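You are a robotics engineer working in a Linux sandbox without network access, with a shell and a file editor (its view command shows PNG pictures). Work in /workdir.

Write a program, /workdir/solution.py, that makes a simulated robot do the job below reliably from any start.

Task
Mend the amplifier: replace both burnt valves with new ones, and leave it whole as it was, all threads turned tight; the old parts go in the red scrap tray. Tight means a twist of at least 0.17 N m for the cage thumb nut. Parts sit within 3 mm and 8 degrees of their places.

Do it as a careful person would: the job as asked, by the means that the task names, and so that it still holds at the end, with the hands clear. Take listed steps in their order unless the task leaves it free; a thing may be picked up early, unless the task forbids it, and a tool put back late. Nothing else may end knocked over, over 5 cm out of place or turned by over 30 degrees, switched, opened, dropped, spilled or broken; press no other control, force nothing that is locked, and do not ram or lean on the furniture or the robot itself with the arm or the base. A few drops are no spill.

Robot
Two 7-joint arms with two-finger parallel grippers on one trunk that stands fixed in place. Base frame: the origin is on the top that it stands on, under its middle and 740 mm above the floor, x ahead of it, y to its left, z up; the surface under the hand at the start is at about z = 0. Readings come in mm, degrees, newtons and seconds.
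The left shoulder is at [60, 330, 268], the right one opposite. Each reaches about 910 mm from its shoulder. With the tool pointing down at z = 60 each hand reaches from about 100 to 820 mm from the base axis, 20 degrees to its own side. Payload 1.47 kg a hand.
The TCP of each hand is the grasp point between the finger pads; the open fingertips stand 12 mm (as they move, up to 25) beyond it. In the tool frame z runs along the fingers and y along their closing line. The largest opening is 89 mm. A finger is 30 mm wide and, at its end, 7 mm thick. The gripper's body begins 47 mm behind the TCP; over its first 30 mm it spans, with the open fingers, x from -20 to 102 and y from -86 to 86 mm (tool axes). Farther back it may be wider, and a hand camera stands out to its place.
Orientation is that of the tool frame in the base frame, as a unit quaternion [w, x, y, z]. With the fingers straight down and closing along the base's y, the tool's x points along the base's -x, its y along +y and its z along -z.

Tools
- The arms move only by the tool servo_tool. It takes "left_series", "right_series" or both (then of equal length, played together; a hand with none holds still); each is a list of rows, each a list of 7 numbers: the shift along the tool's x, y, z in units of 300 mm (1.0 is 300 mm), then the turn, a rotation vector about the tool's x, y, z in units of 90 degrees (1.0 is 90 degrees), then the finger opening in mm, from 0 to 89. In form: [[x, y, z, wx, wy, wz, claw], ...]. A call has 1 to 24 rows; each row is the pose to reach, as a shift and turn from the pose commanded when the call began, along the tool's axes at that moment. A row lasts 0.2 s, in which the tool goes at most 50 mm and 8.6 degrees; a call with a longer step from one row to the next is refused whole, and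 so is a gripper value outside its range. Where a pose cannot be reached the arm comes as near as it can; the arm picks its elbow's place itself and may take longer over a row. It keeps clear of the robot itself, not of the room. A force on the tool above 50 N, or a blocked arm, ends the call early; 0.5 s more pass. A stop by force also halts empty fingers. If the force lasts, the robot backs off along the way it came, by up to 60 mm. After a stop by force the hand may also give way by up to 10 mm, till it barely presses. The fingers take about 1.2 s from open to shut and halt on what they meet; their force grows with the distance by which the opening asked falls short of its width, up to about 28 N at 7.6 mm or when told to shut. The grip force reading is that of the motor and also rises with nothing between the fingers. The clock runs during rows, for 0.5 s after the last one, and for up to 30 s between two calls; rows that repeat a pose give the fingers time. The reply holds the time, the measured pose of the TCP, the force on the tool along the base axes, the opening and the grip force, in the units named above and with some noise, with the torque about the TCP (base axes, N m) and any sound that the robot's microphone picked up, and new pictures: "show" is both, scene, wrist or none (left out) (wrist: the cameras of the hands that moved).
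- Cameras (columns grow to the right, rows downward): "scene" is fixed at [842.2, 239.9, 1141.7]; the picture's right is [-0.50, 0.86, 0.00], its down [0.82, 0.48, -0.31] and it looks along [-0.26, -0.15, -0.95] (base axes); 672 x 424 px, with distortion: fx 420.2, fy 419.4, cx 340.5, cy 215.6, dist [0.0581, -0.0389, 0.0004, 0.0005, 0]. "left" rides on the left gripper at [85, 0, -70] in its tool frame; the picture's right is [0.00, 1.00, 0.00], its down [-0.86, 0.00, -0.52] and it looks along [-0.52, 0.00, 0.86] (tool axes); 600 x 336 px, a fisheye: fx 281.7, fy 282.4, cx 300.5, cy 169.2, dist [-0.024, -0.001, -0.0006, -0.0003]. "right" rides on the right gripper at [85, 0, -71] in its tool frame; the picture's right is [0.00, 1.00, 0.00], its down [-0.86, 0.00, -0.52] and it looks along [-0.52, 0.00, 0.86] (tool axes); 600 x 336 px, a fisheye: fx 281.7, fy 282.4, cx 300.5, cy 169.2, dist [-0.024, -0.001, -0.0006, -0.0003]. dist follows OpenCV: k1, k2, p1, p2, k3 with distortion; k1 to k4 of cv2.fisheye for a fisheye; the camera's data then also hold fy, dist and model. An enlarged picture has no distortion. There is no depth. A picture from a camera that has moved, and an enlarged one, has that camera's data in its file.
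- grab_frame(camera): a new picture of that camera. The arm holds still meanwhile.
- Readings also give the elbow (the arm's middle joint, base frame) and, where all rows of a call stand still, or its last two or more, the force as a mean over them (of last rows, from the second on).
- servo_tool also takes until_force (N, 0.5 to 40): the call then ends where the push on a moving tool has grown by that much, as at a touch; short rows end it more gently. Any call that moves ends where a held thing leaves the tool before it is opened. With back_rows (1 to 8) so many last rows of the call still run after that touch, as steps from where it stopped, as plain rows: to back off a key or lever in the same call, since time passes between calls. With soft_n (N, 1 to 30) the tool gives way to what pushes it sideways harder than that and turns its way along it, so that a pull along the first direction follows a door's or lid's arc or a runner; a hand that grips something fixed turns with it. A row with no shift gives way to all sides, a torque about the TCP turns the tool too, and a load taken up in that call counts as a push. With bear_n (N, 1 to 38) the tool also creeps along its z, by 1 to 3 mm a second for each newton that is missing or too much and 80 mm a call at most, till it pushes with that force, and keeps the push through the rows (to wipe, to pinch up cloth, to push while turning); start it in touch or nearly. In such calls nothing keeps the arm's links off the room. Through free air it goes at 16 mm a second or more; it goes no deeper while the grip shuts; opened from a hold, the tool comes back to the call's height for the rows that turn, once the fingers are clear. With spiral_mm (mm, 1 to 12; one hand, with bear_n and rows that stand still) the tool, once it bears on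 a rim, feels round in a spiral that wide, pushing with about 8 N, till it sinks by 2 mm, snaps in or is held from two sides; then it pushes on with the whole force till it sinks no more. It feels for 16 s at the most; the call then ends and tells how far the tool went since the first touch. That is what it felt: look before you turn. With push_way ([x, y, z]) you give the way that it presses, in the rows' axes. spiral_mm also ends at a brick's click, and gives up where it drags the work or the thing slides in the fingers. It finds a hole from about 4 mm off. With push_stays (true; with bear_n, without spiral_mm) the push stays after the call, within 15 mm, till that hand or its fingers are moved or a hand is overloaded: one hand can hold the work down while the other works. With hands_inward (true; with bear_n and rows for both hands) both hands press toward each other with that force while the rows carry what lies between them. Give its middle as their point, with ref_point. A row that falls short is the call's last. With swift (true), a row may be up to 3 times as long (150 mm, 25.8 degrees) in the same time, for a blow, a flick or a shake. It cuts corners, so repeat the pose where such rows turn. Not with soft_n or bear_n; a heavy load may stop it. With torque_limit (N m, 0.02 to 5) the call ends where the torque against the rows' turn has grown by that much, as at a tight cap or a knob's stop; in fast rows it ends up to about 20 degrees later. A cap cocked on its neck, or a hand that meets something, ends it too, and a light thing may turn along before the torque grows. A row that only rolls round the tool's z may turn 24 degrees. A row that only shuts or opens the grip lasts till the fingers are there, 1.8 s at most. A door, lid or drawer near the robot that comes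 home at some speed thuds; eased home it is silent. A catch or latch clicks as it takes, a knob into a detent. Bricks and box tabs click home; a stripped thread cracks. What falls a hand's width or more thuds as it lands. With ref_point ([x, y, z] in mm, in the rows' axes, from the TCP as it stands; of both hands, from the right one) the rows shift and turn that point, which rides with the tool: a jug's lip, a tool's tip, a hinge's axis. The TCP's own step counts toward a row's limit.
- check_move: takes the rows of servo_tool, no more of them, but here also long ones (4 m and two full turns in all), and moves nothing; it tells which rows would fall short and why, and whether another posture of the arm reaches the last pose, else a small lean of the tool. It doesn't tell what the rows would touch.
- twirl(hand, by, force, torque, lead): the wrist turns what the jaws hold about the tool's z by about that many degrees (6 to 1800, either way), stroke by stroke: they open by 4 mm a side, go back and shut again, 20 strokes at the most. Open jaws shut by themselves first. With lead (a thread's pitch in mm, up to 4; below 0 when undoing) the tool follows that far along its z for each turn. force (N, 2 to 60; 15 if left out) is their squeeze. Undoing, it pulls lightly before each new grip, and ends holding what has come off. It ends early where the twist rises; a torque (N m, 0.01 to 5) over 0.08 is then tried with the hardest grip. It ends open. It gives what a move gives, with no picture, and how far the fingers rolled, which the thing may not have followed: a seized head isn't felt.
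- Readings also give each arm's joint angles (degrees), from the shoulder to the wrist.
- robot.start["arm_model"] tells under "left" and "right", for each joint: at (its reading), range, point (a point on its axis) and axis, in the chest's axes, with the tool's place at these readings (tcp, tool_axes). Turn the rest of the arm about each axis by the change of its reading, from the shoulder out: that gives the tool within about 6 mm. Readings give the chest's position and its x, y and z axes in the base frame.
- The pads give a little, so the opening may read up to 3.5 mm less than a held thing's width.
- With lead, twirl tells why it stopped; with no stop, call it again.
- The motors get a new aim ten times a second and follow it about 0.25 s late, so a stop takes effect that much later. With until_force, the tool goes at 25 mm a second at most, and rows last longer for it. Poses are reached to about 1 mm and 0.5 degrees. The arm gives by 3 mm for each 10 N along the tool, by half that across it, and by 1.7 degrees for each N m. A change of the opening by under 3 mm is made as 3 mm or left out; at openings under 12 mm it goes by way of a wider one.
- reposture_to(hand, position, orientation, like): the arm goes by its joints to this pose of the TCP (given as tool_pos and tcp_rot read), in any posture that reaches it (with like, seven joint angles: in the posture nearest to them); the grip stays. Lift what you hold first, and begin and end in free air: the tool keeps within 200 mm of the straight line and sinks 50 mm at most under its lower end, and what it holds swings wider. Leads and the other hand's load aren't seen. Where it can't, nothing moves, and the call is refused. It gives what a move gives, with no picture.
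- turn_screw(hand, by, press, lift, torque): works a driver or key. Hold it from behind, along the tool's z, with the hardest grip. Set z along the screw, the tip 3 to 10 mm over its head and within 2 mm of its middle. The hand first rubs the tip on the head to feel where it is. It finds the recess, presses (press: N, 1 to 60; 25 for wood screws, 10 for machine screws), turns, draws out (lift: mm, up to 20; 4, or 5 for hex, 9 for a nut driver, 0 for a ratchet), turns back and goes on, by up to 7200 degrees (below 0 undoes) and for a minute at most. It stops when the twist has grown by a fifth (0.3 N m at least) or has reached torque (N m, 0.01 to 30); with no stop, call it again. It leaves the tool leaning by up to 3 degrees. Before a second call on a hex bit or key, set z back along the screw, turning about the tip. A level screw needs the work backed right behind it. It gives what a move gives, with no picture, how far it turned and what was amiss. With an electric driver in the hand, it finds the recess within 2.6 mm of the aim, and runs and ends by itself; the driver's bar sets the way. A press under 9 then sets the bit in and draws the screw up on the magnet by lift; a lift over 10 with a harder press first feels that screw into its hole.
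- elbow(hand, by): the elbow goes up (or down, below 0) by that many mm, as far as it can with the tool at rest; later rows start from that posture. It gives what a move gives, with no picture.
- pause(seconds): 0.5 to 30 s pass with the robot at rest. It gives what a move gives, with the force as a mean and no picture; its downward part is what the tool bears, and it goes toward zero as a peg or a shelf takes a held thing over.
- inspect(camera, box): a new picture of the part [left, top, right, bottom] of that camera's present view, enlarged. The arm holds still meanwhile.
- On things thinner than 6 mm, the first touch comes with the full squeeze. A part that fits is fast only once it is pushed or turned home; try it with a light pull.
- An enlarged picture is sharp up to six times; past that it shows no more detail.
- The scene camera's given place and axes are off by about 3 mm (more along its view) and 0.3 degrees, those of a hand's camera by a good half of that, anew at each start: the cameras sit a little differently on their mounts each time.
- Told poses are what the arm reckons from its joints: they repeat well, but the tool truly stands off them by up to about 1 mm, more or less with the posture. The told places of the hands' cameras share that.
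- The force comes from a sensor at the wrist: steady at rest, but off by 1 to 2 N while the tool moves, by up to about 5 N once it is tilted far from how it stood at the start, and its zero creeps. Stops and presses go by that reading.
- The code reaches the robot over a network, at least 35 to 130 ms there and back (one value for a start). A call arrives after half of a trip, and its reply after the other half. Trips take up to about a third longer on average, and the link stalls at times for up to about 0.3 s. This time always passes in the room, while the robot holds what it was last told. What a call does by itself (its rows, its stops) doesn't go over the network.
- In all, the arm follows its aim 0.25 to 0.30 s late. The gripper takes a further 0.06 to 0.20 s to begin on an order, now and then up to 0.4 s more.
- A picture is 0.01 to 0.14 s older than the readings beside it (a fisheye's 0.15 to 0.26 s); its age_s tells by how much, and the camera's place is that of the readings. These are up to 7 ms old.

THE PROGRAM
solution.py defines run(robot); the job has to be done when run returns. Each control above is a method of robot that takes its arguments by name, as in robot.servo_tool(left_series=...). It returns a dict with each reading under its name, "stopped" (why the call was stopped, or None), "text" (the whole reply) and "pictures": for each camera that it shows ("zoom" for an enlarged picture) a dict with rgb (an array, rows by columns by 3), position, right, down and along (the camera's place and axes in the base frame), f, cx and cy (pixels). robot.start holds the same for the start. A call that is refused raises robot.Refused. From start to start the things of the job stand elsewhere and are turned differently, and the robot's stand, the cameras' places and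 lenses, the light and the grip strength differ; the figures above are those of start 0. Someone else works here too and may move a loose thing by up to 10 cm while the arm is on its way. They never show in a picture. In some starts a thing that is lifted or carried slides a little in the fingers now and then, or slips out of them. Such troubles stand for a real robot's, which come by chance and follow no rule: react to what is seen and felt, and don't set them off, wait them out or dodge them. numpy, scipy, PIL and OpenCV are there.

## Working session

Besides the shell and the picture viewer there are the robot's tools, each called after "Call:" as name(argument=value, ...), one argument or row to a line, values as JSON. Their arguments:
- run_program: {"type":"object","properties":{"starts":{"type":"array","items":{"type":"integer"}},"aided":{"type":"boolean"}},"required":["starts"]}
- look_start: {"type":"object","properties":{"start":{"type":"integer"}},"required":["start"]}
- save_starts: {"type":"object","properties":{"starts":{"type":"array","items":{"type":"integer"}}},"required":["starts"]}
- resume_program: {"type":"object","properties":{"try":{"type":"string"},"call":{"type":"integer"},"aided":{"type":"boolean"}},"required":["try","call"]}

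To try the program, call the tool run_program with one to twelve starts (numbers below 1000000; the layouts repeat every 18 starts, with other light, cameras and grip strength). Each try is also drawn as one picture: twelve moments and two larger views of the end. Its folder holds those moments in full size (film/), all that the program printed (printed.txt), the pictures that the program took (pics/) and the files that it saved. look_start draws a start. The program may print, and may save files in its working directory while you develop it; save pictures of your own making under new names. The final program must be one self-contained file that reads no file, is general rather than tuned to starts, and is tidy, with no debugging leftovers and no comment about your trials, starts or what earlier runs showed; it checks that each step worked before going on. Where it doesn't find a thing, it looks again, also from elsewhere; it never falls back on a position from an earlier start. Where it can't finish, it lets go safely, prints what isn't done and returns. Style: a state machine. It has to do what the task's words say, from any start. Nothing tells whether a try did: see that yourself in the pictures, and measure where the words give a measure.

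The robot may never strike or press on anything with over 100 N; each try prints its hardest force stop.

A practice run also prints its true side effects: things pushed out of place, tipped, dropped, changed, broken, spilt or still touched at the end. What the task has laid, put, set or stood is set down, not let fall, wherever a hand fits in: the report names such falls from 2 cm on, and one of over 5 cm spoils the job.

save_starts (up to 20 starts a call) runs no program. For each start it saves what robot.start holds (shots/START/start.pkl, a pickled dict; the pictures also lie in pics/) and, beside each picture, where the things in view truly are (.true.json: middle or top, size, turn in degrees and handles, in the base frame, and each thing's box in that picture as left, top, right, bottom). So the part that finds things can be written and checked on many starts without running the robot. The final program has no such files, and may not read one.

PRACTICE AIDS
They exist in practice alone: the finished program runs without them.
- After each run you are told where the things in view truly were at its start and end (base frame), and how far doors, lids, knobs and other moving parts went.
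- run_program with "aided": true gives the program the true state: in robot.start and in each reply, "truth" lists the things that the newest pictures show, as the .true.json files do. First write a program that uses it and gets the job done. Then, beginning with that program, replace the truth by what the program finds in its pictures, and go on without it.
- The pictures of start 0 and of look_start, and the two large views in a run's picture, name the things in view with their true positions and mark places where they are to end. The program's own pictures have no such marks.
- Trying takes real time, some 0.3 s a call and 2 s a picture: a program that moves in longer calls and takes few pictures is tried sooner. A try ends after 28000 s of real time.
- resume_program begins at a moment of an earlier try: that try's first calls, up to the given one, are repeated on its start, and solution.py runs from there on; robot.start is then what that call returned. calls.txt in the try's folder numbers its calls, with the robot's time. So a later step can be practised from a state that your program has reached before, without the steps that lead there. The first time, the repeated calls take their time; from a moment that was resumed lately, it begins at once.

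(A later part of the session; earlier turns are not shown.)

```bash
cd /workdir; cat src/h_hand.py
```

```text
# ---------------------------------------------------------------- a hand that knows the room

NUT_GRIP, CAGE_GRIP, VALVE_GRIP = 27.5, 85.0, 32.0
NUT_WIDTH, CAGE_WIDTH, GLASS_WIDTH = 24.8, 52.0, 28.8
STRIPE_SIDES = (55, -55, 70, -70, 90, -90, 120, -120)
LOW_FLIGHT, ROLL, WIDE_GAPE, NARROW_GAPE = 110.0, 21.0, 46.0, 39.0


def from_above(pose, height, side):
    """The tool on a part's axis at that height, its camera turned by side from the part's x."""
    return pose * Pose(EZ * height, pointing_down(side))


def rolled_for(hold):
    """The turn about a held valve's axis that brings the hand to the side of its x."""
    return flat_pose(0, 0, -heading(hold.R.T @ vec(0.3, 0, -1)))


class Hand(Arm):
    """An arm that finds its way round the things, looks at them, takes them and lets them go."""

    def __init__(self, link, side, room):
        super().__init__(link, side)
        self.room, self.other = room, None
        self.home = Pose((420, 380 if side == "left" else -380, 360), pointing_down(0))

    # ---- finding ways

    def outward(self, point):
        return heading(point - self.chain.shoulder)

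    def span(self, point):
        return norm((point - self.chain.shoulder)[:2])

    def easiest(self, point, sides):
        """The camera's headings, those first that leave the wrist most room."""
        return sorted(sides, key=lambda side: abs(wrap(side - self.outward(point))))

    def skin(self, claw):
        if self.load:
            return np.vstack([gripper_points(self.load.width), self.load.points(self.load.hold)])
        return gripper_points(claw)

    def load_boxes(self):
        return [self.load.box(self.pose * self.load.hold)] if self.load else []

    def reaches(self, *poses):
        """Whether the tool gets from its home through these poses with the wrist off its stop."""
        start, joints, tall = self.aim, self.joints, self.room.boxes_above(LOW_FLIGHT - 5)
        for pose in (self.home, *poses):
            course = self.course(pose, start, joints, tall)
            if course is None:
                return False
            start, joints = pose, course[1]
        return abs(joints[6]) < self.chain.high[6] - 8

    def is_clear(self, poses, skin):
        """Whether a way keeps off the things, the other arm and whatever else lies on the table."""
        poses = [a.toward(b, share) for a, b in zip(poses, poses[1:]) for share in (0, 0.33, 0.67)] + poses[-1:]
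        world = np.array([pose(skin) for pose in poses])
        other = self.other.shape() + self.other.load_boxes()
        gaps = np.minimum(self.room.clearance(poses, skin), distance_to(other, world).min(1))
        heights = world[..., 2].min(1)
        gap, height = 22.0, LOW_FLIGHT
        for end in (0, -1):
            away = np.linalg.norm((world - world[end])[..., :2], axis=-1).max(1)
            gap = np.minimum(gap, gaps[end] - 2 + 0.2 * away)
            height = np.minimum(height, heights[end] - 10 + np.maximum(0, away - 60))
        return bool(np.all((gaps >= gap) & (heights >= height)))

    def way_to(self, goal, skin):
        """The poses on a clear way to the goal, straight or over the things; or None."""
        tall = self.room.boxes_above(LOW_FLIGHT - 5)
        for height in (0, 150, 200, 250, 300, 370):
            raised = [pose.moved(EZ * (height - pose.p[2])) for pose in (self.aim, goal) if pose.p[2] < height - 10]
            if height and not raised:
                continue
            poses, joints = [self.aim], self.joints
            for station in raised + [goal]:
                course = self.course(station, poses[-1], joints, tall)
                if course is None:
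                    break
                poses, joints = poses + course[0] + course[0][-1:], course[1]
            else:
                if self.is_clear(poses, skin):
                    return poses
        return None

    # ---- moving

    def try_flight(self, goal, claw=None):
        """Goes to the goal through free air, slowly where it sinks low. Tells whether there was a way."""
        claw = self.claw if claw is None or self.load else claw
        if max(self.aim.gap(goal)) < 0.5 and claw == self.claw:
            return True
        skin = self.skin(max(claw, self.claw))
        poses = self.way_to(goal, skin)
        if poses is None:
            return False
        rows = []
        for a, b in zip(poses, poses[1:] + poses[-1:]):
            sinks = b.p[2] < a.p[2] - 5 and b(skin)[:, 2].min() < LOW_FLIGHT - 10
            rows += self.line(a, b, claw, 16 if sinks else 50, 25)
        stopped = self.play(rows, swift=True)
        self.check_load()
        if stopped:
            raise Setback(f"the {self.side} hand was stopped on its way: {stopped}")
        if max(self.pose.gap(goal)) > 3:
            self.aim = self.pose
            self.move(goal, rest=1)
        return max(self.pose.gap(goal)) < 4

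    def fly(self, goal, claw=None):
        if not (self.try_flight(goal, claw) or self.try_flight(self.home, claw) and self.try_flight(goal, claw)):
            raise Setback(f"the {self.side} hand finds no way to {goal.p.round()}")

    def raise_elbow(self):
        """Raises the elbow if it has sunk to one side."""
        if abs(self.joints[2]) > 35:
            self.link.call("elbow", hand=self.side, by=200)
            self.aim = self.pose

    def go_home(self):
        if max(self.aim.gap(self.home)) > 3:
            self.fly(self.home, 89)
            self.raise_elbow()

    def move(self, *poses, **options):
        """A straight move that is to meet nothing."""
        stopped = self.go(*poses, **options)
        self.check_load()
        if stopped:
            raise Setback(f"the {self.side} hand was stopped: {stopped}")

    def feel(self, goal, force):
        """A slow straight move. Tells whether it met something."""
        stopped = self.go(goal, step=5, until_force=force)
        self.check_load()
        return bool(stopped)

    def press(self, force, spiral):
        """Pushes along the tool's axis and feels round for a way in. Tells whether something snapped."""
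        self.play([(self.aim, self.claw)] * 2, bear_n=force, spiral_mm=spiral)
        self.check_load()
        return "snap" in self.link.latest["text"]

    def line_up(self, goal):
        """Goes to the goal exactly."""
        self.move(goal, step=25)
        self.settle(goal, 0.35, 2)

    def wind_up(self, direction):
        """Rolls the wrist to the end from which it can turn furthest that way, and returns how far that is."""
        back, forth = self.roll_room()
        self.play(self.rolls(self.aim, (back + 6) if direction > 0 else (forth - 6), self.claw))
        return direction * (forth - back - 12)

    def withdraw(self):
        """Draws back from whatever the fingers are close to."""
        self.grip(self.claw if self.load else max(self.claw, min(89, self.opening + 8)), rest=1)
        near = self.room.amplifier and self.room.clearance([self.aim], self.skin(self.claw))[0] < 25
        if near or norm(self.aim.p - self.other.aim.p) < 200:
            back = self.aim.advanced(-60)
            free = self.course(back, self.aim, self.joints, self.room.boxes_above(LOW_FLIGHT - 5))
            self.go(back if free else self.aim.moved(EZ * 60), step=10)
        self.check_load()

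    # ---- looking

    def try_look(self, point, radius, distance, side=None, slant=18.0):
        """A close-up of the point from about that side, with the tool leaning outward if it is far; or None."""
        outward = self.outward(point)
        side = outward if side is None else side
        for further, swing, lean in itertools.product((0, 70), (0, 35, -35, 70, -70), (0, 15, 30)):
            axes = turn(level(outward - 90), lean) @ pointing_down(side + swing)
            goal = self.camera.vantage(point, axes, distance + further, slant)
            if self.room.clearance([goal], self.skin(89))[0] > 12 and self.try_flight(goal, 89):
                view = self.camera.close_up(point, radius)
                view.screens += self.load_boxes() + self.other.load_boxes()
                return view
        return None

    def look(self, point, radius, distance, side=None, slant=18.0):
        view = self.try_look(point, radius, distance, side, slant)
        if view is None:
            raise Setback(f"the {self.side} camera gets no view of {point.round()}")
        return view

    def look_round(self, point, radius, distance, swings=(70, -70)):
        """Close-ups from those of several sides that the hand gets to."""
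        views = [self.try_look(point, radius, distance, self.outward(point) + swing, 16) for swing in swings]
        return [view for view in views if view]

    def calibrate(self, outline, pose, height, radius, distance):
        """Finds how far the camera sits off its told place, and returns the views that this took."""
        point = pose(EZ * height)
        views = [self.look(point, radius, distance, self.outward(point) + swing, slant)
                 for swing, slant in ((-90, 32), (90, 32), (90, 6))]
        error = mount_error(views, outline, pose, [7, 7, 0, 0, 0, 3], height)
        if error is None:
            raise Setback(f"the {self.side} camera's views do not agree")
        self.camera.error = error
        return [view.placed(view.pose.moved(view.tool.R @ error)) for view in views]

    def sight(self, part, pose, slack):
        """The part's pose as the camera sees it from here, or None if it is not about there."""
        outline, middle, radius = LOOKS[part.kind]
        view = self.camera.close_up(pose(EZ * middle), radius + 4)
        screens = self.room.boxes(part) if part.kind == "valve" else ()
        fit = fit_outline([view], outline, pose, slack, screens)
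        return fit.pose if fit.support > 0.45 else None

    def see_loose(self, part, near, swings=(70, -70)):
        """The pose of a part that lies about at that place of a floor, from close views; or None."""
        room = self.room
        outline, middle, radius = LOOKS[part.kind]
        views = self.look_round(near(EZ * max(middle, 18)), radius + 47, 230, swings)
        if not views:
            return None
        if part.kind != "valve":
            fit = fit_outline(views, outline, near, [8, 8, 0, 0, 0, 6 if part is room.cage else 0])
            return fit.pose if fit.support > 0.55 else None
        floor, screens = near.p[2], room.boxes(part)
        base = Plan(views, near.p, 40, 2.0, room.part_boxes(part)).locate(base_pattern(floor), [0])[0][1].p + EZ * floor
        places = [base] + ([near.p] if norm(base - near.p) > 10 else [])
        merit, pose = max((fit_loose_valve(views, place, screens) for place in places), key=lambda result: result[0])
        known = distance_to(room.part_boxes(part), pose.p[None])[0] < 5
        if merit < 0.55 or known or looks_burnt(views, pose) != (part in room.burnt):
            return None
        if abs(pose.R[2, 2]) > 0.15:
            return pose
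        return flat_pose(*pose(EZ * VALVE_BASE)[:2], heading(pose.R[:, 2])) * resting_valve(-2, floor)

    def see_seated(self, part, seat):
        """The pose of a part that sits on that seat or a little above it, from close views; or None."""
        outline, middle, radius = LOOKS[part.kind]
        views, tilt = self.look_round(seat(EZ * (middle + 5)), radius + 15, 200), 4 * (part.kind == "valve")
        if not views:
            return None
        screens = self.room.boxes_above(seat.p[2] + 15, part) if part.kind == "valve" else ()
        fit = fit_outline(views, outline, seat.moved(EZ * 5), [2, 2, 7, tilt, tilt, 0], screens)
        return fit.pose if fit.support > 0.45 else None

    def circle(self, pose, screens, slack):
        """Looks at a valve from over its top at three rolls; returns its pose, x toward its stripe, or None."""
        back, forth = self.roll_room()
        way, views = math.copysign(120, back + forth), []
        for roll in ((back + forth) / 2 - way, way, way):
            rows = self.rolls(self.aim, roll, self.claw)
            self.play(rows + rows[-1:] * 2)
            views.append(self.camera.close_up(pose.p, 52))
        fit = fit_outline(views, valve_outline, pose, slack, screens)
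        pose, clarity = stripe_turned(views, fit.pose, screens)
        return pose if fit.support > 0.4 and clarity > 0.12 else None

    def see_load(self):
        """Measures how the load sits between the fingers, which keep it in their middle plane."""
        part = self.load
        outline, middle, radius = LOOKS[part.kind]
        pivot = part.hold(EZ * middle) * (1, 0, 1)
        axes = axes_from(part.hold.R[:, 2] * (1, 0, 1), part.hold.R[:, 0] * (1, part.kind != "cage", 1))
        held = Pose(pivot, axes).advanced(-middle)
        view = self.camera.close_up(self.pose(pivot), radius)
        view.screens = self.finger_boxes()
        merits = {}
        for shift, tilt in ((2, 3), (6, 12), (12, 25)):
            if max(merits, default=0) < 0.58:
                fit = fit_outline([view], outline, view.tool * held, [shift, 1.5, shift, 0, tilt, 0],
                                  frame=view.tool * Pose(pivot, np.eye(3)))
                merits[fit.support - norm(fit.pose(EZ * middle) - view.tool(pivot)) / 150] = fit.pose
        self.check_load()
        if max(merits) < 0.42:
            raise Setback(f"the {part.name} is not seen as it should sit in the {self.side} hand")
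        part.hold = view.tool.inverse() * merits[max(merits)]

    # ---- choosing grips and places

    def plugging_grip(self, valve, pose):
        """A grip from above on a valve with which the hand can plug it in: (tool, socket), or (None, None)."""
        room, skin = self.room, gripper_points(GLASS_WIDTH + 12)
        sockets = sorted(room.free_seats(valve), key=lambda socket: -self.span((room.amplifier * socket).p))
        for lean, side, socket in itertools.product((0, 14), STRIPE_SIDES, sockets):
            grip = Pose(EZ * VALVE_GRIP, pointing_down(side, lean))
            seated = room.amplifier * socket * grip
            if (room.clearance([seated, pose * grip], skin, valve).min() > 3
                    and self.reaches(seated.moved(EZ * 125), seated) and self.reaches(pose * grip)):
                return pose * grip, socket
        return None, None

    def lying_grip(self, valve, pose, uses, gape):
        """The best grip of one of these uses on a valve that lies or leans: (tool, width, gape), or None."""
        grips = [grip for grip in valve_grips(pose) if grip[1] in uses]
        if not grips or self.span(pose.p) > 780:
            return None
        gaps = np.min([self.room.clearance([grip[2].advanced(-back) for grip in grips], gripper_points(gape), valve)
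                       for back in (0, 12, 50)], 0)
        ranks = sorted((grip[0] - min(gap, 4) / 2, k) for k, (grip, gap) in enumerate(zip(grips, gaps))
                       if gap >= 1.5 + min(valve.misses, 2))
        for _, k in ranks[:60]:
            if self.reaches(grips[k][2].advanced(-60), grips[k][2]):
                return (*grips[k][2:], gape)
        return None

    def rolling_stroke(self, valve, uses):
        """How shut fingertips on top of a valve roll it toward where it can be taken so: (tool, way), or None."""
        pose, room, skin = valve.pose, self.room, gripper_points(12)
        if abs(pose.R[2, 2]) > 0.15 or self.span(pose.p) > 780:
            return None
        for distance, sign in itertools.product((15, 30, 45), (1, -1)):
            way = sign * unit(np.cross(EZ, pose.R[:, 2]))
            track = np.array([pose(EZ * z) + way * gone for z in (-30, -10, 10, 35) for gone in (10, distance)])
            if (distance_to(room.boxes(valve), track).min() < 13
                    or not self.lying_grip(valve, pose.moved(way * distance), uses, WIDE_GAPE)):
                continue
            sides = self.easiest(pose.p, (heading(way), heading(-way)))
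            for side, lean, (along, radius) in itertools.product(sides, (0, 10), ((11, 14.4), (VALVE_BASE, 16))):
                touch = pose(EZ * along) + EZ * radius - way * ROLL / 2
                tool = Pose(touch, pointing_down(side, lean)).advanced(-fingertip(12))
                ends = [tool, tool.moved(way * 2 * ROLL)]
                if room.clearance(ends, skin, valve).min() > 5 and self.reaches(tool.moved(EZ * 40), *ends):
                    return tool, way
        return None

    def parkings(self, part, hold, reserved=()):
        """Poses on bare table for a nut or the cage that the hand reaches with that hold, the best first."""
        room, options = self.room, []
        (length, _), (width, _), _ = EXTENTS[part.kind]
        cells = room.floor_cells[::2, ::2].reshape(-1, 3)
        floor_room = room.floor_room(reserved)
        cells = cells[floor_room(cells) > width + 10]
        costs = [norm(cell - room.amplifier.p) / 100 + max(0, 280 - norm(cell - room.block.p)) / 30
                 + max(0, self.span(cell) - 600) / 30 for cell in cells]
        for yaw in range(0, 360, 15):
            spine = np.outer(np.linspace(-1, 1, 7) * (length - 0.6 * width), level(yaw))
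            spares = floor_room(cells[:, None] + spine).min(1) - width
            side = yaw + hold.inverse().yaw
            options += [(cost - min(spare, 40) / 8 + abs(wrap(side - self.outward(cell))) / 120, *cell[:2], yaw)
                        for cell, cost, spare in zip(cells, costs, spares) if spare > 10]
        skin = gripper_points(2 * width + 24)
        for _, x, y, yaw in sorted(options):
            tool = flat_pose(x, y, yaw) * hold.inverse()
            if (room.clearance([tool.moved(EZ * 15), tool.moved(EZ * 60)], skin).min() > 14
                    and self.reaches(tool.moved(EZ * 90), tool)):
                yield flat_pose(x, y, yaw)

    # ---- taking and letting go

    def check_load(self):
        part = self.load
        if part and self.opening < part.width - 6:
            part.state, part.pose, self.load = "missing", self.pose * part.hold, None
            raise Setback(f"the {part.name} has slipped out of the {self.side} hand")

    def close_on(self, part, tool, width):
        """Comes in along the tool's axis and shuts on the part."""
        depth, gape = (tool.p - self.aim.p) @ tool.R[:, 2], self.claw
        self.line_up(tool.advanced(-depth))
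        before = self.aim
        if self.feel(before.advanced(depth), 5):
            short = (tool.p - self.pose.p) @ tool.R[:, 2]
            if short > 2.5:
                self.go(before)
                raise Setback(f"the {self.side} fingers met something {short:.0f} mm short of the {part.name}")
        self.settle(tool, 0.7, 1)
        found = self.grip(max(12, width - 14))
        if abs(found - width) > 3.5:
            self.grip(gape)
            self.go(before)
            raise Setback(f"the {self.side} fingers shut to {found:.0f} mm on the {part.name}")

    def carry(self, part, pose):
        """Notes that the part between the fingers, which has that pose, now goes with the hand."""
        if part.state == "loose":
            self.room.vacate(part, pose)
        part.state, part.rise, part.width, part.hold = "held", 0.0, self.opening, self.pose.inverse() * pose
        self.load, part.rolls = part, 0

    def take(self, part, pose, tool, width):
        self.close_on(part, tool, width)
        self.carry(part, pose)

    def draw_out(self, distance, step):
        """Lifts the load slowly out of its seat, and leaves it there if it does not come."""
        start = self.aim
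        stopped = self.go(start.moved(EZ * distance), step=step)
        self.check_load()
        if stopped or self.force[2] < -7:
            name = self.load.name
            self.feel(start, 8)
            self.let_go("missing", 60, 12)
            raise Setback(f"the {name} does not come out")

    def let_go(self, state, back, gape=14):
        """Opens and draws back along the tool's axis."""
        part, self.load = self.load, None
        part.state, part.pose = state, self.pose * part.hold
        self.grip(part.width + gape)
        self.move(self.aim.advanced(-back), step=20)

    def set_down(self, tool, state):
        """Lowers the load until it rests, with the tool about there, and lets go."""
        self.fly(tool.moved(EZ * 30))
        self.move(tool.moved(EZ * 16), step=8)
        touched = self.feel(tool.moved(-EZ * 12), 2.5)
        if not touched or self.pose.p[2] > tool.p[2] + 12:
            self.move(tool.moved(EZ * 30))
            raise Setback(f"the {self.load.name} does not come to rest where it should")
        self.let_go(state, 45)

    def lay_down(self, options, floor, state):
        """Lays the held valve on a floor, at the best of the (cost, x, y, heading of its top) that the hand reaches."""
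        valve, room = self.load, self.room
        rolled, skin = rolled_for(valve.hold), gripper_points(valve.width + 14)
        slopes = (28, 36, 45) if abs(valve.hold.R[2, 2]) > 0.8 else (-2, 15, 28)
        options = sorted((cost + slope / 10, x, y, yaw, slope) for cost, x, y, yaw in options for slope in slopes)
        for _, x, y, yaw, slope in options[:3000]:
            tool = flat_pose(x, y, yaw) * resting_valve(slope, floor) * rolled * valve.hold.inverse()
            if (room.clearance([tool.moved(EZ * 3), tool.advanced(-45), tool.moved(EZ * 30)], skin).min() > 4
                    and self.reaches(tool.moved(EZ * 100), tool, tool.advanced(-45))
                    and self.try_flight(tool.moved(EZ * 30))):
                self.set_down(tool, state)
                valve.pose = flat_pose(x, y, yaw) * resting_valve(-2, floor)
                return
        raise Setback(f"there is no place to lay the {valve.name}")

    def lower_onto(self, seat, early):
        """Lowers the load along the seat's axis; tells how far above the seat it touches."""
        tool = seat * self.load.hold.inverse()
        self.line_up(tool.moved(EZ * (early + 5)))
        self.feel(self.aim.moved(-EZ * (early + 9)), 3)
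        return self.height_over(seat)

    def height_over(self, seat):
        return (self.pose * self.load.hold).p[2] - seat.p[2]
```

```bash
cd /workdir; sed -n 1,330p src/i_job.py
```

```text
# ---------------------------------------------------------------- the job

PITCH, SNUG, TIGHT, TIGHT_ENOUGH = 1.0, 0.13, 0.24, 0.2
NUT_SHUT, NUT_GAPE = NUT_WIDTH - 14, NUT_WIDTH + 8
FIRM = ("passing", "firm")
HANDOVER = Pose((500, -130, 270), axes_from(turn(EZ, 80) @ turn(EY, -40) @ EX, EZ) @ turn(EZ, 15))
LAST_RESORTS = {"give_up": "lower_loads", "lower_loads": "finish", "finish": "report"}


class Job:
    """The state machine: each state does one step, checks it and names the next state.

    A state that fails raises a Setback, which leads through recover and survey back to choose."""

    def __init__(self, robot):
        self.link, self.room = Link(robot), Room()
        hands = {side: Hand(self.link, side, self.room) for side in HANDS}
        self.left, self.right = self.hands = tuple(hands.values())
        self.left.other, self.right.other = self.right, self.left
        for side, hand in hands.items():
            hand.camera = Camera(self.link, side, hands)
        self.scene = Camera(self.link, "scene", hands)
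        self.first_views = [self.scene.lens, self.left.camera.lens, self.right.camera.lens]
        self.hand = self.part = self.socket = self.purpose = self.grip = self.stroke = None
        self.measured = False
        self.visits, self.setbacks = collections.Counter(), collections.Counter()

    def step(self, state):
        self.visits[state] += 1
        try:
            return getattr(self, state)()
        except (Setback, self.link.robot.Refused, np.linalg.LinAlgError) as setback:
            print(f"{state}: {setback}")
            self.setbacks[state] += 1
            hopeless = self.setbacks[state] >= 6 or sum(self.setbacks.values()) >= 20
            return LAST_RESORTS.get(state, "give_up" if hopeless else "recover")

    def nearest(self, point):
        return sorted(self.hands, key=lambda hand: hand.span(point))

    # ---- deciding

    def choose(self):
        room, cage = self.room, [self.room.cage]
        if self.visits["choose"] > 150:
            return "give_up"
        for self.hand in self.hands:
            if self.hand.load:
                self.part = self.hand.load
                return "use_load"
        steps = [(room.nuts + cage + room.burnt, "missing", "search_seats"),
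                 (room.nuts, "stray", "fetch_part"), (room.nuts, "fitted", "undo_nut"), (cage, "fitted", "lift_cage"),
                 (room.burnt, "loose", "fetch_lying"), (room.burnt, "fitted", "pull_valve"),
                 (room.new, "missing", "search_seats"), (room.new, "standing", "fetch_standing"),
                 (room.new, "loose", "fetch_lying"), (cage, "loose", "fetch_part"),
                 (room.nuts, "started", "tighten_nut"), (room.nuts, "loose", "fetch_part")]
        for parts, state, step in steps:
            for self.part in parts:
                if self.part.state == state:
                    return step if self.measured or state == "missing" else "measure"
        return "finish"

    def use_load(self):
        room, part = self.room, self.part
        if part in room.burnt:
            return "scrap" if self.hand is self.left else "set_aside"
        if part in room.new:
            return self.purpose if self.measured else "set_aside"
        underneath = room.new + ([room.cage] if part in room.nuts else [])
        if self.measured and all(other.state == "mended" for other in underneath):
            return "fit_cage" if part is room.cage else "fit_nut"
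        return "park"

    # ---- looking over the table

    def survey(self):
        room, known = self.room, self.room.amplifier
        views, self.first_views = self.first_views, []
        for side in (90, 0, -90):
            self.left.go_home()
            self.right.go_home()
            views.append(self.right.look(vec(580, -240, 0), 900, 480, -side))
            self.right.go_home()
            views += [self.left.look(point, 900, 480, side) for point in (vec(560, 100, 0), vec(600, 420, 0))]
            views.append(self.scene.whole())
            if room.furnish(views):
                break
        else:
            room.amplifier = known
            raise Setback("the amplifier, the tray and the valve block are not all in sight")
        if known and np.all(np.less(known.gap(room.amplifier), (9, 3))):
            room.amplifier = known
        else:
            self.measured = False
        room.map_floor(views)
        return "choose"

    def measure(self):
        """Fixes the amplifier's pose by its two posts."""
        hand, room, places = self.left, self.room, []
        self.right.go_home()
        for seat in room.posts:
            nut = next((nut for nut in room.nuts if nut.seat is seat and nut.state in ON_SEAT), None)
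            outline, height = (nut_outline, NUT_HEIGHT) if nut else (stud_outline, STUD_TOP - CAGE_TOP)
            pose = room.where(nut) if nut else room.amplifier * seat
            if hand.camera.error.any():
                views = [hand.look(pose(EZ * height), 26, 155, hand.aim.yaw if places else None, 32)]
            else:
                views = hand.calibrate(outline, pose, height, 28, 155)
            fit = fit_outline(views, outline, pose, [6, 6, 0, 0, 0, 0])
            if fit.support < 0.45:
                raise Setback("a post of the amplifier is not where it was")
            places.append(fit.pose.p)
        if abs(norm((places[0] - places[1])[:2]) - 2 * POST_X) > 1.5:
            raise Setback("the amplifier's posts do not match")
        room.amplifier = flat_pose(*np.mean(places, 0)[:2], heading(places[0] - places[1]))
        self.measured = True
        return "choose"

    def check_seat(self):
        """Looks whether the part that was just fitted sits right down."""
        hand, part = self.hand, self.part
        seat = self.room.where(part)
        pose = hand.sight(part, seat, [0.7, 0.7, 5, 0, 0, 0])
        if pose is None or abs(pose.p[2] - seat.p[2]) > 3:
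            pose = hand.see_seated(part, seat)
        if pose is None:
            part.state, part.pose = "missing", seat
        elif pose.p[2] - seat.p[2] > 3:
            self.reopen(part.seat, pose)
        else:
            return "choose"
        raise Setback(f"the {part.name} does not sit in its place")

    def reopen(self, seat, pose):
        """Notes that the part is on that seat with that pose, and has to come off it."""
        part = self.part
        part.state = "standing" if part in self.room.new else "fitted"
        part.seat, part.pose, part.rise = seat, pose, max(0.0, pose.p[2] - seat.p[2])

    # ---- searching for a missing part

    def pick_out(self, parts, places):
        """Looks closely at the likely places in turn, for parts of one sort. Tells whether all were found."""
        room, parts, looks = self.room, list(parts), 0
        swings = ((70, -70), (110, -20), (20, -110))[self.part.misses % 3]
        for near in places:
            if not parts or looks >= 6:
                break
            if distance_to(room.part_boxes(), near(EZ * 10)[None])[0] < 8:
                continue
            part, looks = parts[0], looks + 1
            hand = self.nearest(near.p)[0] if part.kind == "valve" else self.left
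            hand.other.go_home()
            pose = hand.see_loose(part, near, swings)
            if pose:
                scrapped, stray = part in room.burnt and room.in_tray(pose.p), part.kind == "nut" and near.p[2] > 0
                part.state, part.pose = "scrapped" if scrapped else "stray" if stray else "loose", pose
                parts.pop(0)
        return not parts

    def search_seats(self):
        room, part = self.room, self.part
        for seat in room.free_seats(part) if part.pose else ():
            place = room.amplifier * seat
            if norm((place.p - part.pose.p)[:2]) < 35:
                hand = self.nearest(place.p)[0] if part in room.new else self.left
                hand.other.go_home()
                pose = hand.see_seated(part, place)
                if pose:
                    self.reopen(seat, pose)
                    return "choose"
        by_block = part in room.new and (part.pose is None or norm(part.pose.p - room.block.p) < 170)
        return "search_block" if by_block else "search_near"

    def search_near(self):
        part = self.part
        centre = part.pose.p * (1, 1, 0)
        hand = self.nearest(centre)[0]
        hand.other.go_home()
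        views = hand.look_round(centre, 260, 400, (80, -80))
        if views and self.pick_out([part], self.room.likely_places(part.kind, views, centre, 220)):
            return "choose"
        return "search_block" if part in self.room.new else "search_table"

    def search_block(self):
        """Looks for the new valves in the block's holes, then round about it."""
        hand, room = self.right, self.room
        self.left.go_home()
        wide = hand.look(room.block.p, 300, 400, 100)
        fit = fit_outline([wide], block_outline, room.block, [8, 8, 0, 0, 0, 5], fine=1.0)
        if fit.support < 0.4:
            raise Setback("the valve block is not where it was")
        if hand.camera.error.any():
            views = [hand.look(fit.pose(EZ * 30), 130, 240, hand.outward(fit.pose.p) + swing, 22) for swing in (90, -90)]
        else:
            views = hand.calibrate(block_outline, fit.pose, BLOCK_HEIGHT, 130, 240)
        room.block = fit_outline(views, block_outline, fit.pose, [4, 4, 0, 0, 0, 2]).pose
        for valve in room.new:
            if valve.state == "standing" and valve.pose.p[2] < SEATED_HEIGHT - 10:
                valve.state = "missing"
        wanted = [valve for valve in room.new if valve.state == "missing"]
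        for x in both(HOLE_X):
            hole = room.block * flat_pose(x, 0, 0, STANDING_HEIGHT)
            fit = fit_outline(views, valve_outline, hole, [2, 2, 0, 3, 3, 0], block_boxes(room.block))
            if wanted and fit.support > 0.45:
                valve = wanted.pop(0)
                valve.state, valve.pose = "standing", fit.pose
        if not wanted or self.pick_out(wanted, room.likely_places("valve", [wide] + views, room.block.p, 260)):
            return "choose"
        self.part = next(valve for valve in wanted if valve.state == "missing")
        return "search_table"

    def search_table(self):
        room, part = self.room, self.part
        centres = [vec(x, y, 0) for x in (340, 620) for y in (-380, -120, 140, 400)]
        for centre in sorted(centres, key=lambda centre: norm(centre - (part.pose or room.block).p)):
            hand = self.nearest(centre)[0]
            hand.other.go_home()
            views = hand.look_round(centre, 260, 400, (80, -80))
            if views and self.pick_out([part], room.likely_places(part.kind, views, centre, 180)[:3]):
                return "choose"
        if part in room.burnt and part.misses:
            part.state = "lost"
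        raise Setback(f"the {part.name} is not found")

    def find_again(self):
        """Looks where a valve that was just moved has come to rest."""
        valve = self.part
        valve.state, base = "missing", valve.pose(EZ * VALVE_BASE)
        self.pick_out([valve], [flat_pose(base[0], base[1], 0, self.room.floor_under(base))])
        return "choose"

    # ---- nuts and cage

    def grasp_nut(self, direction):
        """Shuts on a nut that is on its post, with the wrist ready for a stroke that way."""
        hand, nut = self.left, self.part
        pose = self.room.where(nut)
        self.right.go_home()
        hand.fly(from_above(pose, NUT_GRIP + 45, hand.outward(pose.p) - pose.yaw), 36)
        pose = hand.sight(nut, pose, [4, 4, 0, 0, 0, 0])
        if pose is None:
            raise Setback("the thumb nut is not where it was")
        self.hand, self.stroke = hand, hand.wind_up(direction)
        hand.close_on(nut, from_above(pose, NUT_GRIP, hand.aim.yaw - pose.yaw), NUT_WIDTH)

    def undo_nut(self):
        """Turns the nut stroke by stroke, until a light pull lifts it."""
        hand, nut = self.left, self.part
        self.grasp_nut(-1)
        lead = PITCH * self.stroke / 360
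        for _ in range(12):
            rows = [(hand.aim, NUT_SHUT)] + hand.rolls(hand.aim, self.stroke, NUT_SHUT, lead)
            end, pull = rows[-1][0], bool(nut.rise > 4.2)
            nut.rise -= lead
            stopped = hand.play(rows + [(end.advanced(-3), NUT_SHUT)] * 3 * pull, swift=True)
            if stopped or abs(hand.opening - NUT_WIDTH) > 3:
                nut.state, nut.pose = "missing", self.room.where(nut)
                raise Setback("the fingers have lost the thumb nut")
            if pull and hand.force[2] > -2.5:
                hand.carry(nut, hand.pose * from_above(flat_pose(0, 0, 0), NUT_GRIP, 0).inverse())
                hand.draw_out(20, 5)
                return "choose"
            hand.play([(end, NUT_SHUT)] * pull + [(end, NUT_GAPE)] + hand.rolls(end, -self.stroke, NUT_GAPE))
        nut.state, nut.pose = "missing", self.room.amplifier * nut.seat
        raise Setback("the thumb nut does not come off")

    def lift_cage(self):
        hand, cage = self.left, self.part
        pose = self.room.where(cage)
        side = hand.easiest(pose.p, (pose.yaw, pose.yaw + 180))[0] - pose.yaw
        self.right.go_home()
        hand.fly(from_above(pose, CAGE_GRIP + 60, side), 75)
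        pose = hand.sight(cage, pose, [4, 4, 0, 0, 0, 3])
        if pose is None:
            raise Setback("the cage is not where it was")
        hand.take(cage, pose, from_above(pose, CAGE_GRIP, side), CAGE_WIDTH)
        hand.draw_out(18, 5)
        hand.move(hand.aim.advanced(-100), step=20)
        return "choose"

    def park(self):
        """Sets a nut or the cage on bare table; a nut leaves the cage its place."""
        hand, room, part, reserved = self.left, self.room, self.part, []
        hand.raise_elbow()
        hand.see_load()
        if part is not room.cage and room.cage.state == "fitted":
            hold = from_above(flat_pose(0, 0, 0), CAGE_GRIP, 0).inverse()
            reserved = [cage_box(place) for place in itertools.islice(hand.parkings(room.cage, hold), 1)]
        for place in itertools.islice(hand.parkings(part, part.hold, reserved), 80):
            tool = place * part.hold.inverse()
            if hand.try_flight(tool.moved(EZ * 30)):
                hand.set_down(tool, "loose")
                part.pose = flat_pose(*part.pose.p[:2], part.pose.yaw)
                return "choose"
        hand.go_home()
        raise Setback(f"there is no room on the table for the {part.name}")

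    def fetch_part(self):
        hand, room, part = self.left, self.room, self.part
        pose, is_cage = part.pose, part is room.cage
        height, width = (CAGE_GRIP, CAGE_WIDTH) if is_cage else (NUT_GRIP, NUT_WIDTH)
        sides = hand.easiest(pose.p, pose.yaw + np.arange(0, 360, 180 if is_cage else 15))
        for gape, side in itertools.product((width + 20, width + 9), np.array(sides) - pose.yaw):
            tool = from_above(pose, height, side)
            onward = [from_above(room.amplifier * part.seat, height + 115, side)] if is_cage else []
            if (room.clearance([tool.moved(EZ * 7), tool.moved(EZ * 50)], gripper_points(gape), part).min() > 4
                    and hand.reaches(tool) and hand.reaches(*onward)):
                break
        else:
            if part.state == "stray":
                part.state = "loose"
                return "choose"
            raise Setback(f"the {part.name} lies where the hand cannot take it")
        self.right.go_home()
        hand.fly(tool.advanced(-50), gape)
        pose = hand.sight(part, pose, [4, 4, 0, 0, 0, 3 * is_cage])
        if pose is None:
            part.state = "missing"
            return "choose"
        hand.take(part, pose, from_above(pose, height, side), width)
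        hand.move(hand.aim.advanced(-40), step=15)
        return "choose"

    def fit_cage(self):
        hand, room, cage = self.left, self.room, self.part
        seat = room.amplifier * cage.seat
        self.right.go_home()
        hand.fly((seat * cage.hold.inverse()).moved(EZ * 122))
```

```bash
cd /workdir; sed -n 331,640p src/i_job.py
```

```text
        hand.see_load()
        tool = seat * cage.hold.inverse()
        hand.move(tool.moved(EZ * 122))
        if not hand.feel(tool.moved(EZ * 18), 5) and hand.lower_onto(seat, 11) > 3:
            hand.press(8, 4)
        if hand.height_over(seat) > 3:
            hand.move(tool.moved(EZ * 122), step=15)
            raise Setback("the cage does not go onto its posts")
        hand.let_go("mended", 60, 20)
        return "check_seat"

    def fit_nut(self):
        hand, room, nut = self.left, self.room, self.part
        nut.seat = room.free_seats(nut)[0]
        seat = room.amplifier * nut.seat
        hand.fly(from_above(seat, NUT_GRIP + 48, hand.outward(seat.p) - seat.yaw))
        self.stroke = hand.wind_up(1)
        hand.grip(hand.claw, rest=1)
        hand.see_load()
        fit = fit_outline([hand.camera.close_up(seat(EZ * 6), 14)], stud_outline, seat, [2.5, 2.5, 0, 0, 0, 0])
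        if fit.support < 0.4:
            raise Setback("the post is not where it was")
        seat = Pose(fit.pose.p, turn(EZ, (hand.aim * nut.hold).yaw))
        if hand.lower_onto(seat, 11) > 8.5:
            hand.press(6, 3)
        rise = hand.height_over(seat)
        if not 2 < rise < 8.5:
            hand.move(hand.aim.advanced(-30))
            raise Setback("the thumb nut does not find its post")
        nut.state, nut.rise, hand.load = "started", rise, None
        return "screw_down"

    def tighten_nut(self):
        self.grasp_nut(1)
        return "screw_down"

    def screw_down(self):
        """Runs the nut down in quick strokes until it is snug, then takes it anew and tightens it slowly."""
        hand, nut, snug = self.left, self.part, False
        for _ in range(14):
            hand.grip(NUT_SHUT)
            if abs(hand.opening - NUT_WIDTH) > 3:
                nut.state, nut.pose = "missing", self.room.where(nut)
                raise Setback("the fingers have lost the thumb nut")
            start, stroke = hand.aim, 150 if snug else self.stroke
            lead = min(PITCH * stroke / 360, nut.rise)
            stopped = hand.play(hand.rolls(start, stroke, NUT_SHUT, lead, 6.5 if snug else 23.5), swift=True,
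                                torque_limit=TIGHT if snug else SNUG)
            if snug and abs(hand.torque[2]) >= TIGHT_ENOUGH:
                nut.state, nut.rise = "mended", 0.0
                hand.grip(NUT_GAPE)
                hand.move(hand.aim.advanced(-45))
                return "check_seat"
            turned = (start.yaw - hand.aim.yaw + 5) % 360 - 5
            snug, lead = bool(stopped), lead * turned / stroke
            nut.rise -= lead
            end = start * Pose(EZ * lead, turn(EZ, turned))
            hand.play([(hand.aim, NUT_GAPE)] + hand.rolls(end, -turned, NUT_GAPE))
        nut.state = "fitted"
        raise Setback("the thumb nut does not get tight")

    # ---- burnt valves

    def pull_valve(self):
        hand, room, valve = self.left, self.room, self.part
        pose = room.where(valve)
        side = hand.easiest(pose.p, (pose.yaw + 90, pose.yaw - 90))[0] - pose.yaw
        self.right.go_home()
        hand.fly(from_above(pose, VALVE_GRIP + 75, side), 44)
        fit = fit_outline([hand.camera.close_up(room.amplifier(EZ * DECK), 130)], amplifier_outline(False),
                          room.amplifier, [2, 2, 0, 0, 0, 1], room.boxes_above(TRANSFORMER_TOP + 5), fine=0.8)
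        if fit.support < 0.35 or norm(fit.pose.p - room.amplifier.p) > 2.5:
            self.measured = False
            raise Setback("the amplifier is not where it was")
        hand.take(valve, pose, from_above(pose, VALVE_GRIP, side), GLASS_WIDTH)
        hand.draw_out(27, 3)
        hand.move(hand.aim.advanced(-105), step=30)
        return "choose"

    def see_tray(self):
        """Looks at the tray anew, and returns that view."""
        room = self.room
        view = self.left.look(room.tray(EZ * 15), 150, 300, None, 12)
        fit = fit_outline([view], tray_outline, room.tray, [6, 6, 0, 0, 0, 3], fine=1.0)
        if fit.support * fit.seen < 0.4:
            raise Setback("the tray is not where it was")
        room.tray = fit.pose
        return view

    def scrap(self):
        hand, room = self.left, self.room
        hand.raise_elbow()
        hand.see_load()
        self.see_tray()
        options, others = [], [other.box(other.pose) for other in room.burnt if other.state == "scrapped"]
        for x, y, yaw in itertools.product(range(-50, 51, 10), range(-70, 71, 10), range(0, 360, 15)):
            spine = flat_pose(x, y, yaw)(np.outer((-14, 0, 25, 50), EX))
            to_walls = np.min((71, 96) - np.abs(spine[:, :2]))
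            spare = min(to_walls, distance_to(others, room.tray(spine) + EZ * 18).min()) - 16
            if spare > 6:
                place = room.tray * flat_pose(x, y, yaw)
                twist = abs(wrap(place.yaw + 180 - hand.outward(place.p)))
                options.append((twist / 40 - min(spare, 24) / 5, *place.p[:2], place.yaw))
        hand.lay_down(options, TRAY_FLOOR, "scrapped")
        return "check_tray"

    def check_tray(self):
        """Counts the valves in the tray and notes how they lie."""
        room, view, poses = self.room, self.see_tray(), []
        for merit, near in Plan([view], room.tray.p, 120, 3.0).locate(base_pattern(TRAY_FLOOR), [0], 5, 28):
            if merit > 0.1 and room.in_tray(near.p) and len(poses) < len(room.burnt):
                merit, pose = fit_loose_valve([view], near.p + EZ * TRAY_FLOOR, [])
                if merit > 0.5 and all(norm(pose.p - other.p) > 22 for other in poses):
                    poses.append(pose)
        for valve in room.burnt:
            if valve.state == "scrapped":
                valve.state, valve.pose = ("scrapped", poses.pop()) if poses else ("missing", valve.pose)
        return "choose"

    # ---- new valves, and valves that lie

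    def fetch_standing(self):
        room, valve = self.room, self.part
        hand = self.nearest(valve.pose.p)[0]
        hand.other.go_home()
        hand.fly(from_above(valve.pose, VALVE_GRIP + 55, hand.outward(valve.pose.p) - valve.pose.yaw), 60)
        pose = hand.circle(valve.pose, room.boxes(valve), [3, 3, 0, 3, 3, 0])
        if pose is None:
            valve.state = "missing"
            return "choose"
        tool, self.socket = hand.plugging_grip(valve, pose)
        self.purpose = "plug" if tool else "set_aside"
        if tool is None:
            tools = [from_above(pose, VALVE_GRIP, hand.outward(pose.p) + swing - pose.yaw) for swing in (0, 45, -45, 90)]
            tool = tools[np.argmax(np.minimum(room.clearance(tools, gripper_points(GLASS_WIDTH + 14), valve), 6))]
        hand.fly(tool.advanced(-55), GLASS_WIDTH + 14)
        hand.take(valve, pose, tool, GLASS_WIDTH)
        hand.draw_out(24, 5)
        hand.move(hand.aim.moved(EZ * 60), step=30)
        return "choose"

    def fetch_lying(self):
        """Decides how to get at a valve: take it as it is wanted, roll it clear first, or move it to open table."""
        valve = self.part
        ways = [(self.left, FIRM, "scrap") if valve in self.room.burnt else (self.right, ("passing",), "hand_over")]
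        ways += [(hand, uses, "set_aside") for uses in (FIRM, ("pinch",)) for hand in self.nearest(valve.pose.p)]
        for self.hand, uses, self.purpose in ways:
            self.grip = self.hand.lying_grip(valve, valve.pose, uses, WIDE_GAPE)
            self.stroke = not self.grip and valve.rolls < 4 and self.hand.rolling_stroke(valve, uses)
            if self.stroke:
                return "roll_away"
            self.grip = self.grip or self.hand.lying_grip(valve, valve.pose, uses, NARROW_GAPE)
            if self.grip:
                return "pick_up"
        raise Setback(f"the {valve.name} lies where no hand can take it")

    def hover(self, tool, claw):
        """Goes to that pose by a lying valve and returns how the valve has shifted, or None if it is gone."""
        hand, valve = self.hand, self.part
        hand.other.go_home()
        hand.fly(tool, 55)
        pose = hand.sight(valve, valve.pose, [0, 3, 3, 4, 0, 0])
        if pose is None:
            valve.state = "missing"
            return None
        hand.grip(claw)
        shift, valve.pose = pose * valve.pose.inverse(), pose
        return shift

    def pick_up(self):
        hand, valve, (tool, width, gape) = self.hand, self.part, self.grip
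        shift = self.hover(tool.advanced(-60), gape)
        if shift:
            hand.take(valve, valve.pose, shift * tool, width - 0.4)
            hand.move(hand.aim.advanced(-40), step=10)
        return "choose"

    def roll_away(self):
        """Rolls a valve off what it lies against, under the fingertips."""
        hand, valve, (tool, way) = self.hand, self.part, self.stroke
        valve.rolls += 1
        shift = self.hover(tool.moved(EZ * 50), 12)
        if shift is None:
            return "choose"
        tool = shift * tool
        hand.line_up(tool.moved(EZ * 8))
        if not hand.feel(tool.moved(-EZ * 4), 2):
            raise Setback(f"the fingertips do not meet the {valve.name}")
        hand.go(hand.aim.moved(way * 2 * ROLL), step=4, rest=2, bear_n=3)
        hand.move(hand.aim.moved(EZ * 8), step=2)
        hand.move(hand.aim.moved(EZ * 40))
        valve.pose = valve.pose.moved(way * ROLL)
        return "find_again"

    def set_aside(self):
        """Lays a valve on open table, where the hand that is to have it can take it well."""
        hand, room, valve = self.hand, self.room, self.part
        taker = self.left if valve in room.burnt else self.right
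        hand.raise_elbow()
        here, cells, options = hand.pose * valve.hold, room.floor_cells[::3, ::3].reshape(-1, 3), []
        floor_room = room.floor_room()
        cells = [cell for cell in cells[floor_room(cells) > 30] if max(taker.span(cell), hand.span(cell)) < 660]
        for yaw in range(0, 360, 20) if cells else ():
            spares = floor_room(np.array(cells)[:, None] + np.outer((-14, 20, 54), level(yaw))).min(1)
            options += [(norm(cell - here.p) / 100 - min(spare, 75) / 10 + abs(wrap(yaw + 180 - taker.outward(cell))) / 90,
                         *cell[:2], yaw) for cell, spare in zip(cells, spares) if spare > 34]
        hand.other.go_home()
        hand.lay_down(options, 0, "loose")
        return "find_again"

    def hand_over(self):
        """The right hand holds the valve up by its base; the left finds its stripe and takes it by the top."""
        giver, taker, valve = self.right, self.left, self.part
        rolled = rolled_for(valve.hold)
        giver.fly(HANDOVER * rolled * valve.hold.inverse())
        giver.see_load()
        pose = giver.pose * valve.hold
        taker.fly(from_above(pose * rolled.inverse(), VALVE_GRIP + 55, 0), 60)
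        pose = taker.circle(pose, [], [3, 3, 3, 3, 3, 0])
        giver.check_load()
        if pose is None:
            raise Setback("the valve's stripe is not seen")
        tool, self.socket = taker.plugging_grip(valve, pose)
        if tool is None:
            raise Setback("the left hand has no grip with which to plug the valve in")
        taker.fly(tool.advanced(-55), GLASS_WIDTH + 14)
        taker.take(valve, pose, tool, GLASS_WIDTH)
        giver.load, self.purpose = None, "plug"
        giver.grip(55)
        giver.move(giver.aim.advanced(-70), step=25)
        taker.check_load()
        giver.go_home()
        return "choose"

    def plug(self):
        hand, room, valve = self.hand, self.room, self.part
        seat = room.amplifier * self.socket
        hand.other.go_home()
        hand.fly((seat * valve.hold.inverse()).moved(EZ * 125))
        hand.see_load()
        tool = seat * valve.hold.inverse()
        hand.move(tool.moved(EZ * 125))
        hand.move(tool.moved(EZ * 70), step=20, rest=2)
        rim = seat.moved(EZ * (SOCKET_TOP - SEATED_HEIGHT))
        fit = fit_outline([hand.camera.close_up(rim.p, 24)], socket_outline, rim, [3, 3, 0, 0, 0, 2], fine=0.3)
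        if fit.support < 0.5:
            hand.move(tool.moved(EZ * 125))
            raise Setback("the socket is not where it was")
        seat = seat.moved(fit.pose.p - rim.p)
        hand.lower_onto(seat, 14)
        snapped = hand.press(30, 4) or hand.height_over(seat) < 8 and hand.press(38, 1)
        if not snapped and hand.height_over(seat) > 2:
            hand.draw_out(20, 4)
            hand.move(tool.moved(EZ * 125), step=20)
            raise Setback("the new valve does not go into its socket")
        valve.seat = self.socket
        hand.let_go("mended", 75, 12)
        return "check_seat"

    # ---- setbacks, and the end

    def recover(self):
        """Draws back, and doubts more with each setback on the same part."""
        part = self.part
        if part:
            part.misses += 1
            self.measured &= part.misses % 2 == 1
            if part.state in ("loose", "stray", "standing"):
                part.state = "missing"
        for hand in self.hands:
            hand.withdraw()
        return "survey"

    def give_up(self):
        for self.hand in self.hands:
            self.hand.withdraw()
            self.part = self.hand.load
            if self.part and self.part.kind == "valve":
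                self.set_aside()
            elif self.part:
                self.park()
        return "finish"

    def lower_loads(self):
        """Lets a load that finds no place straight down onto whatever is beneath it."""
        for hand in self.hands:
            if hand.load and hand.feel(hand.aim.moved(-EZ * hand.aim.p[2]), 3):
                hand.let_go("loose", 60)
        return "finish"

    def finish(self):
        for hand in self.hands:
            hand.try_flight(hand.home, 89)
        return "report"

    def report(self):
        undone = [f"{part.name} ({part.state})" for part in self.room.parts if part.state not in ("mended", "scrapped")]
        print("Not done: " + ", ".join(undone) if undone else "The amplifier is mended.")
        return None


def run(robot):
    job, state = Job(robot), "survey"
    while state:
        state = job.step(state)
```

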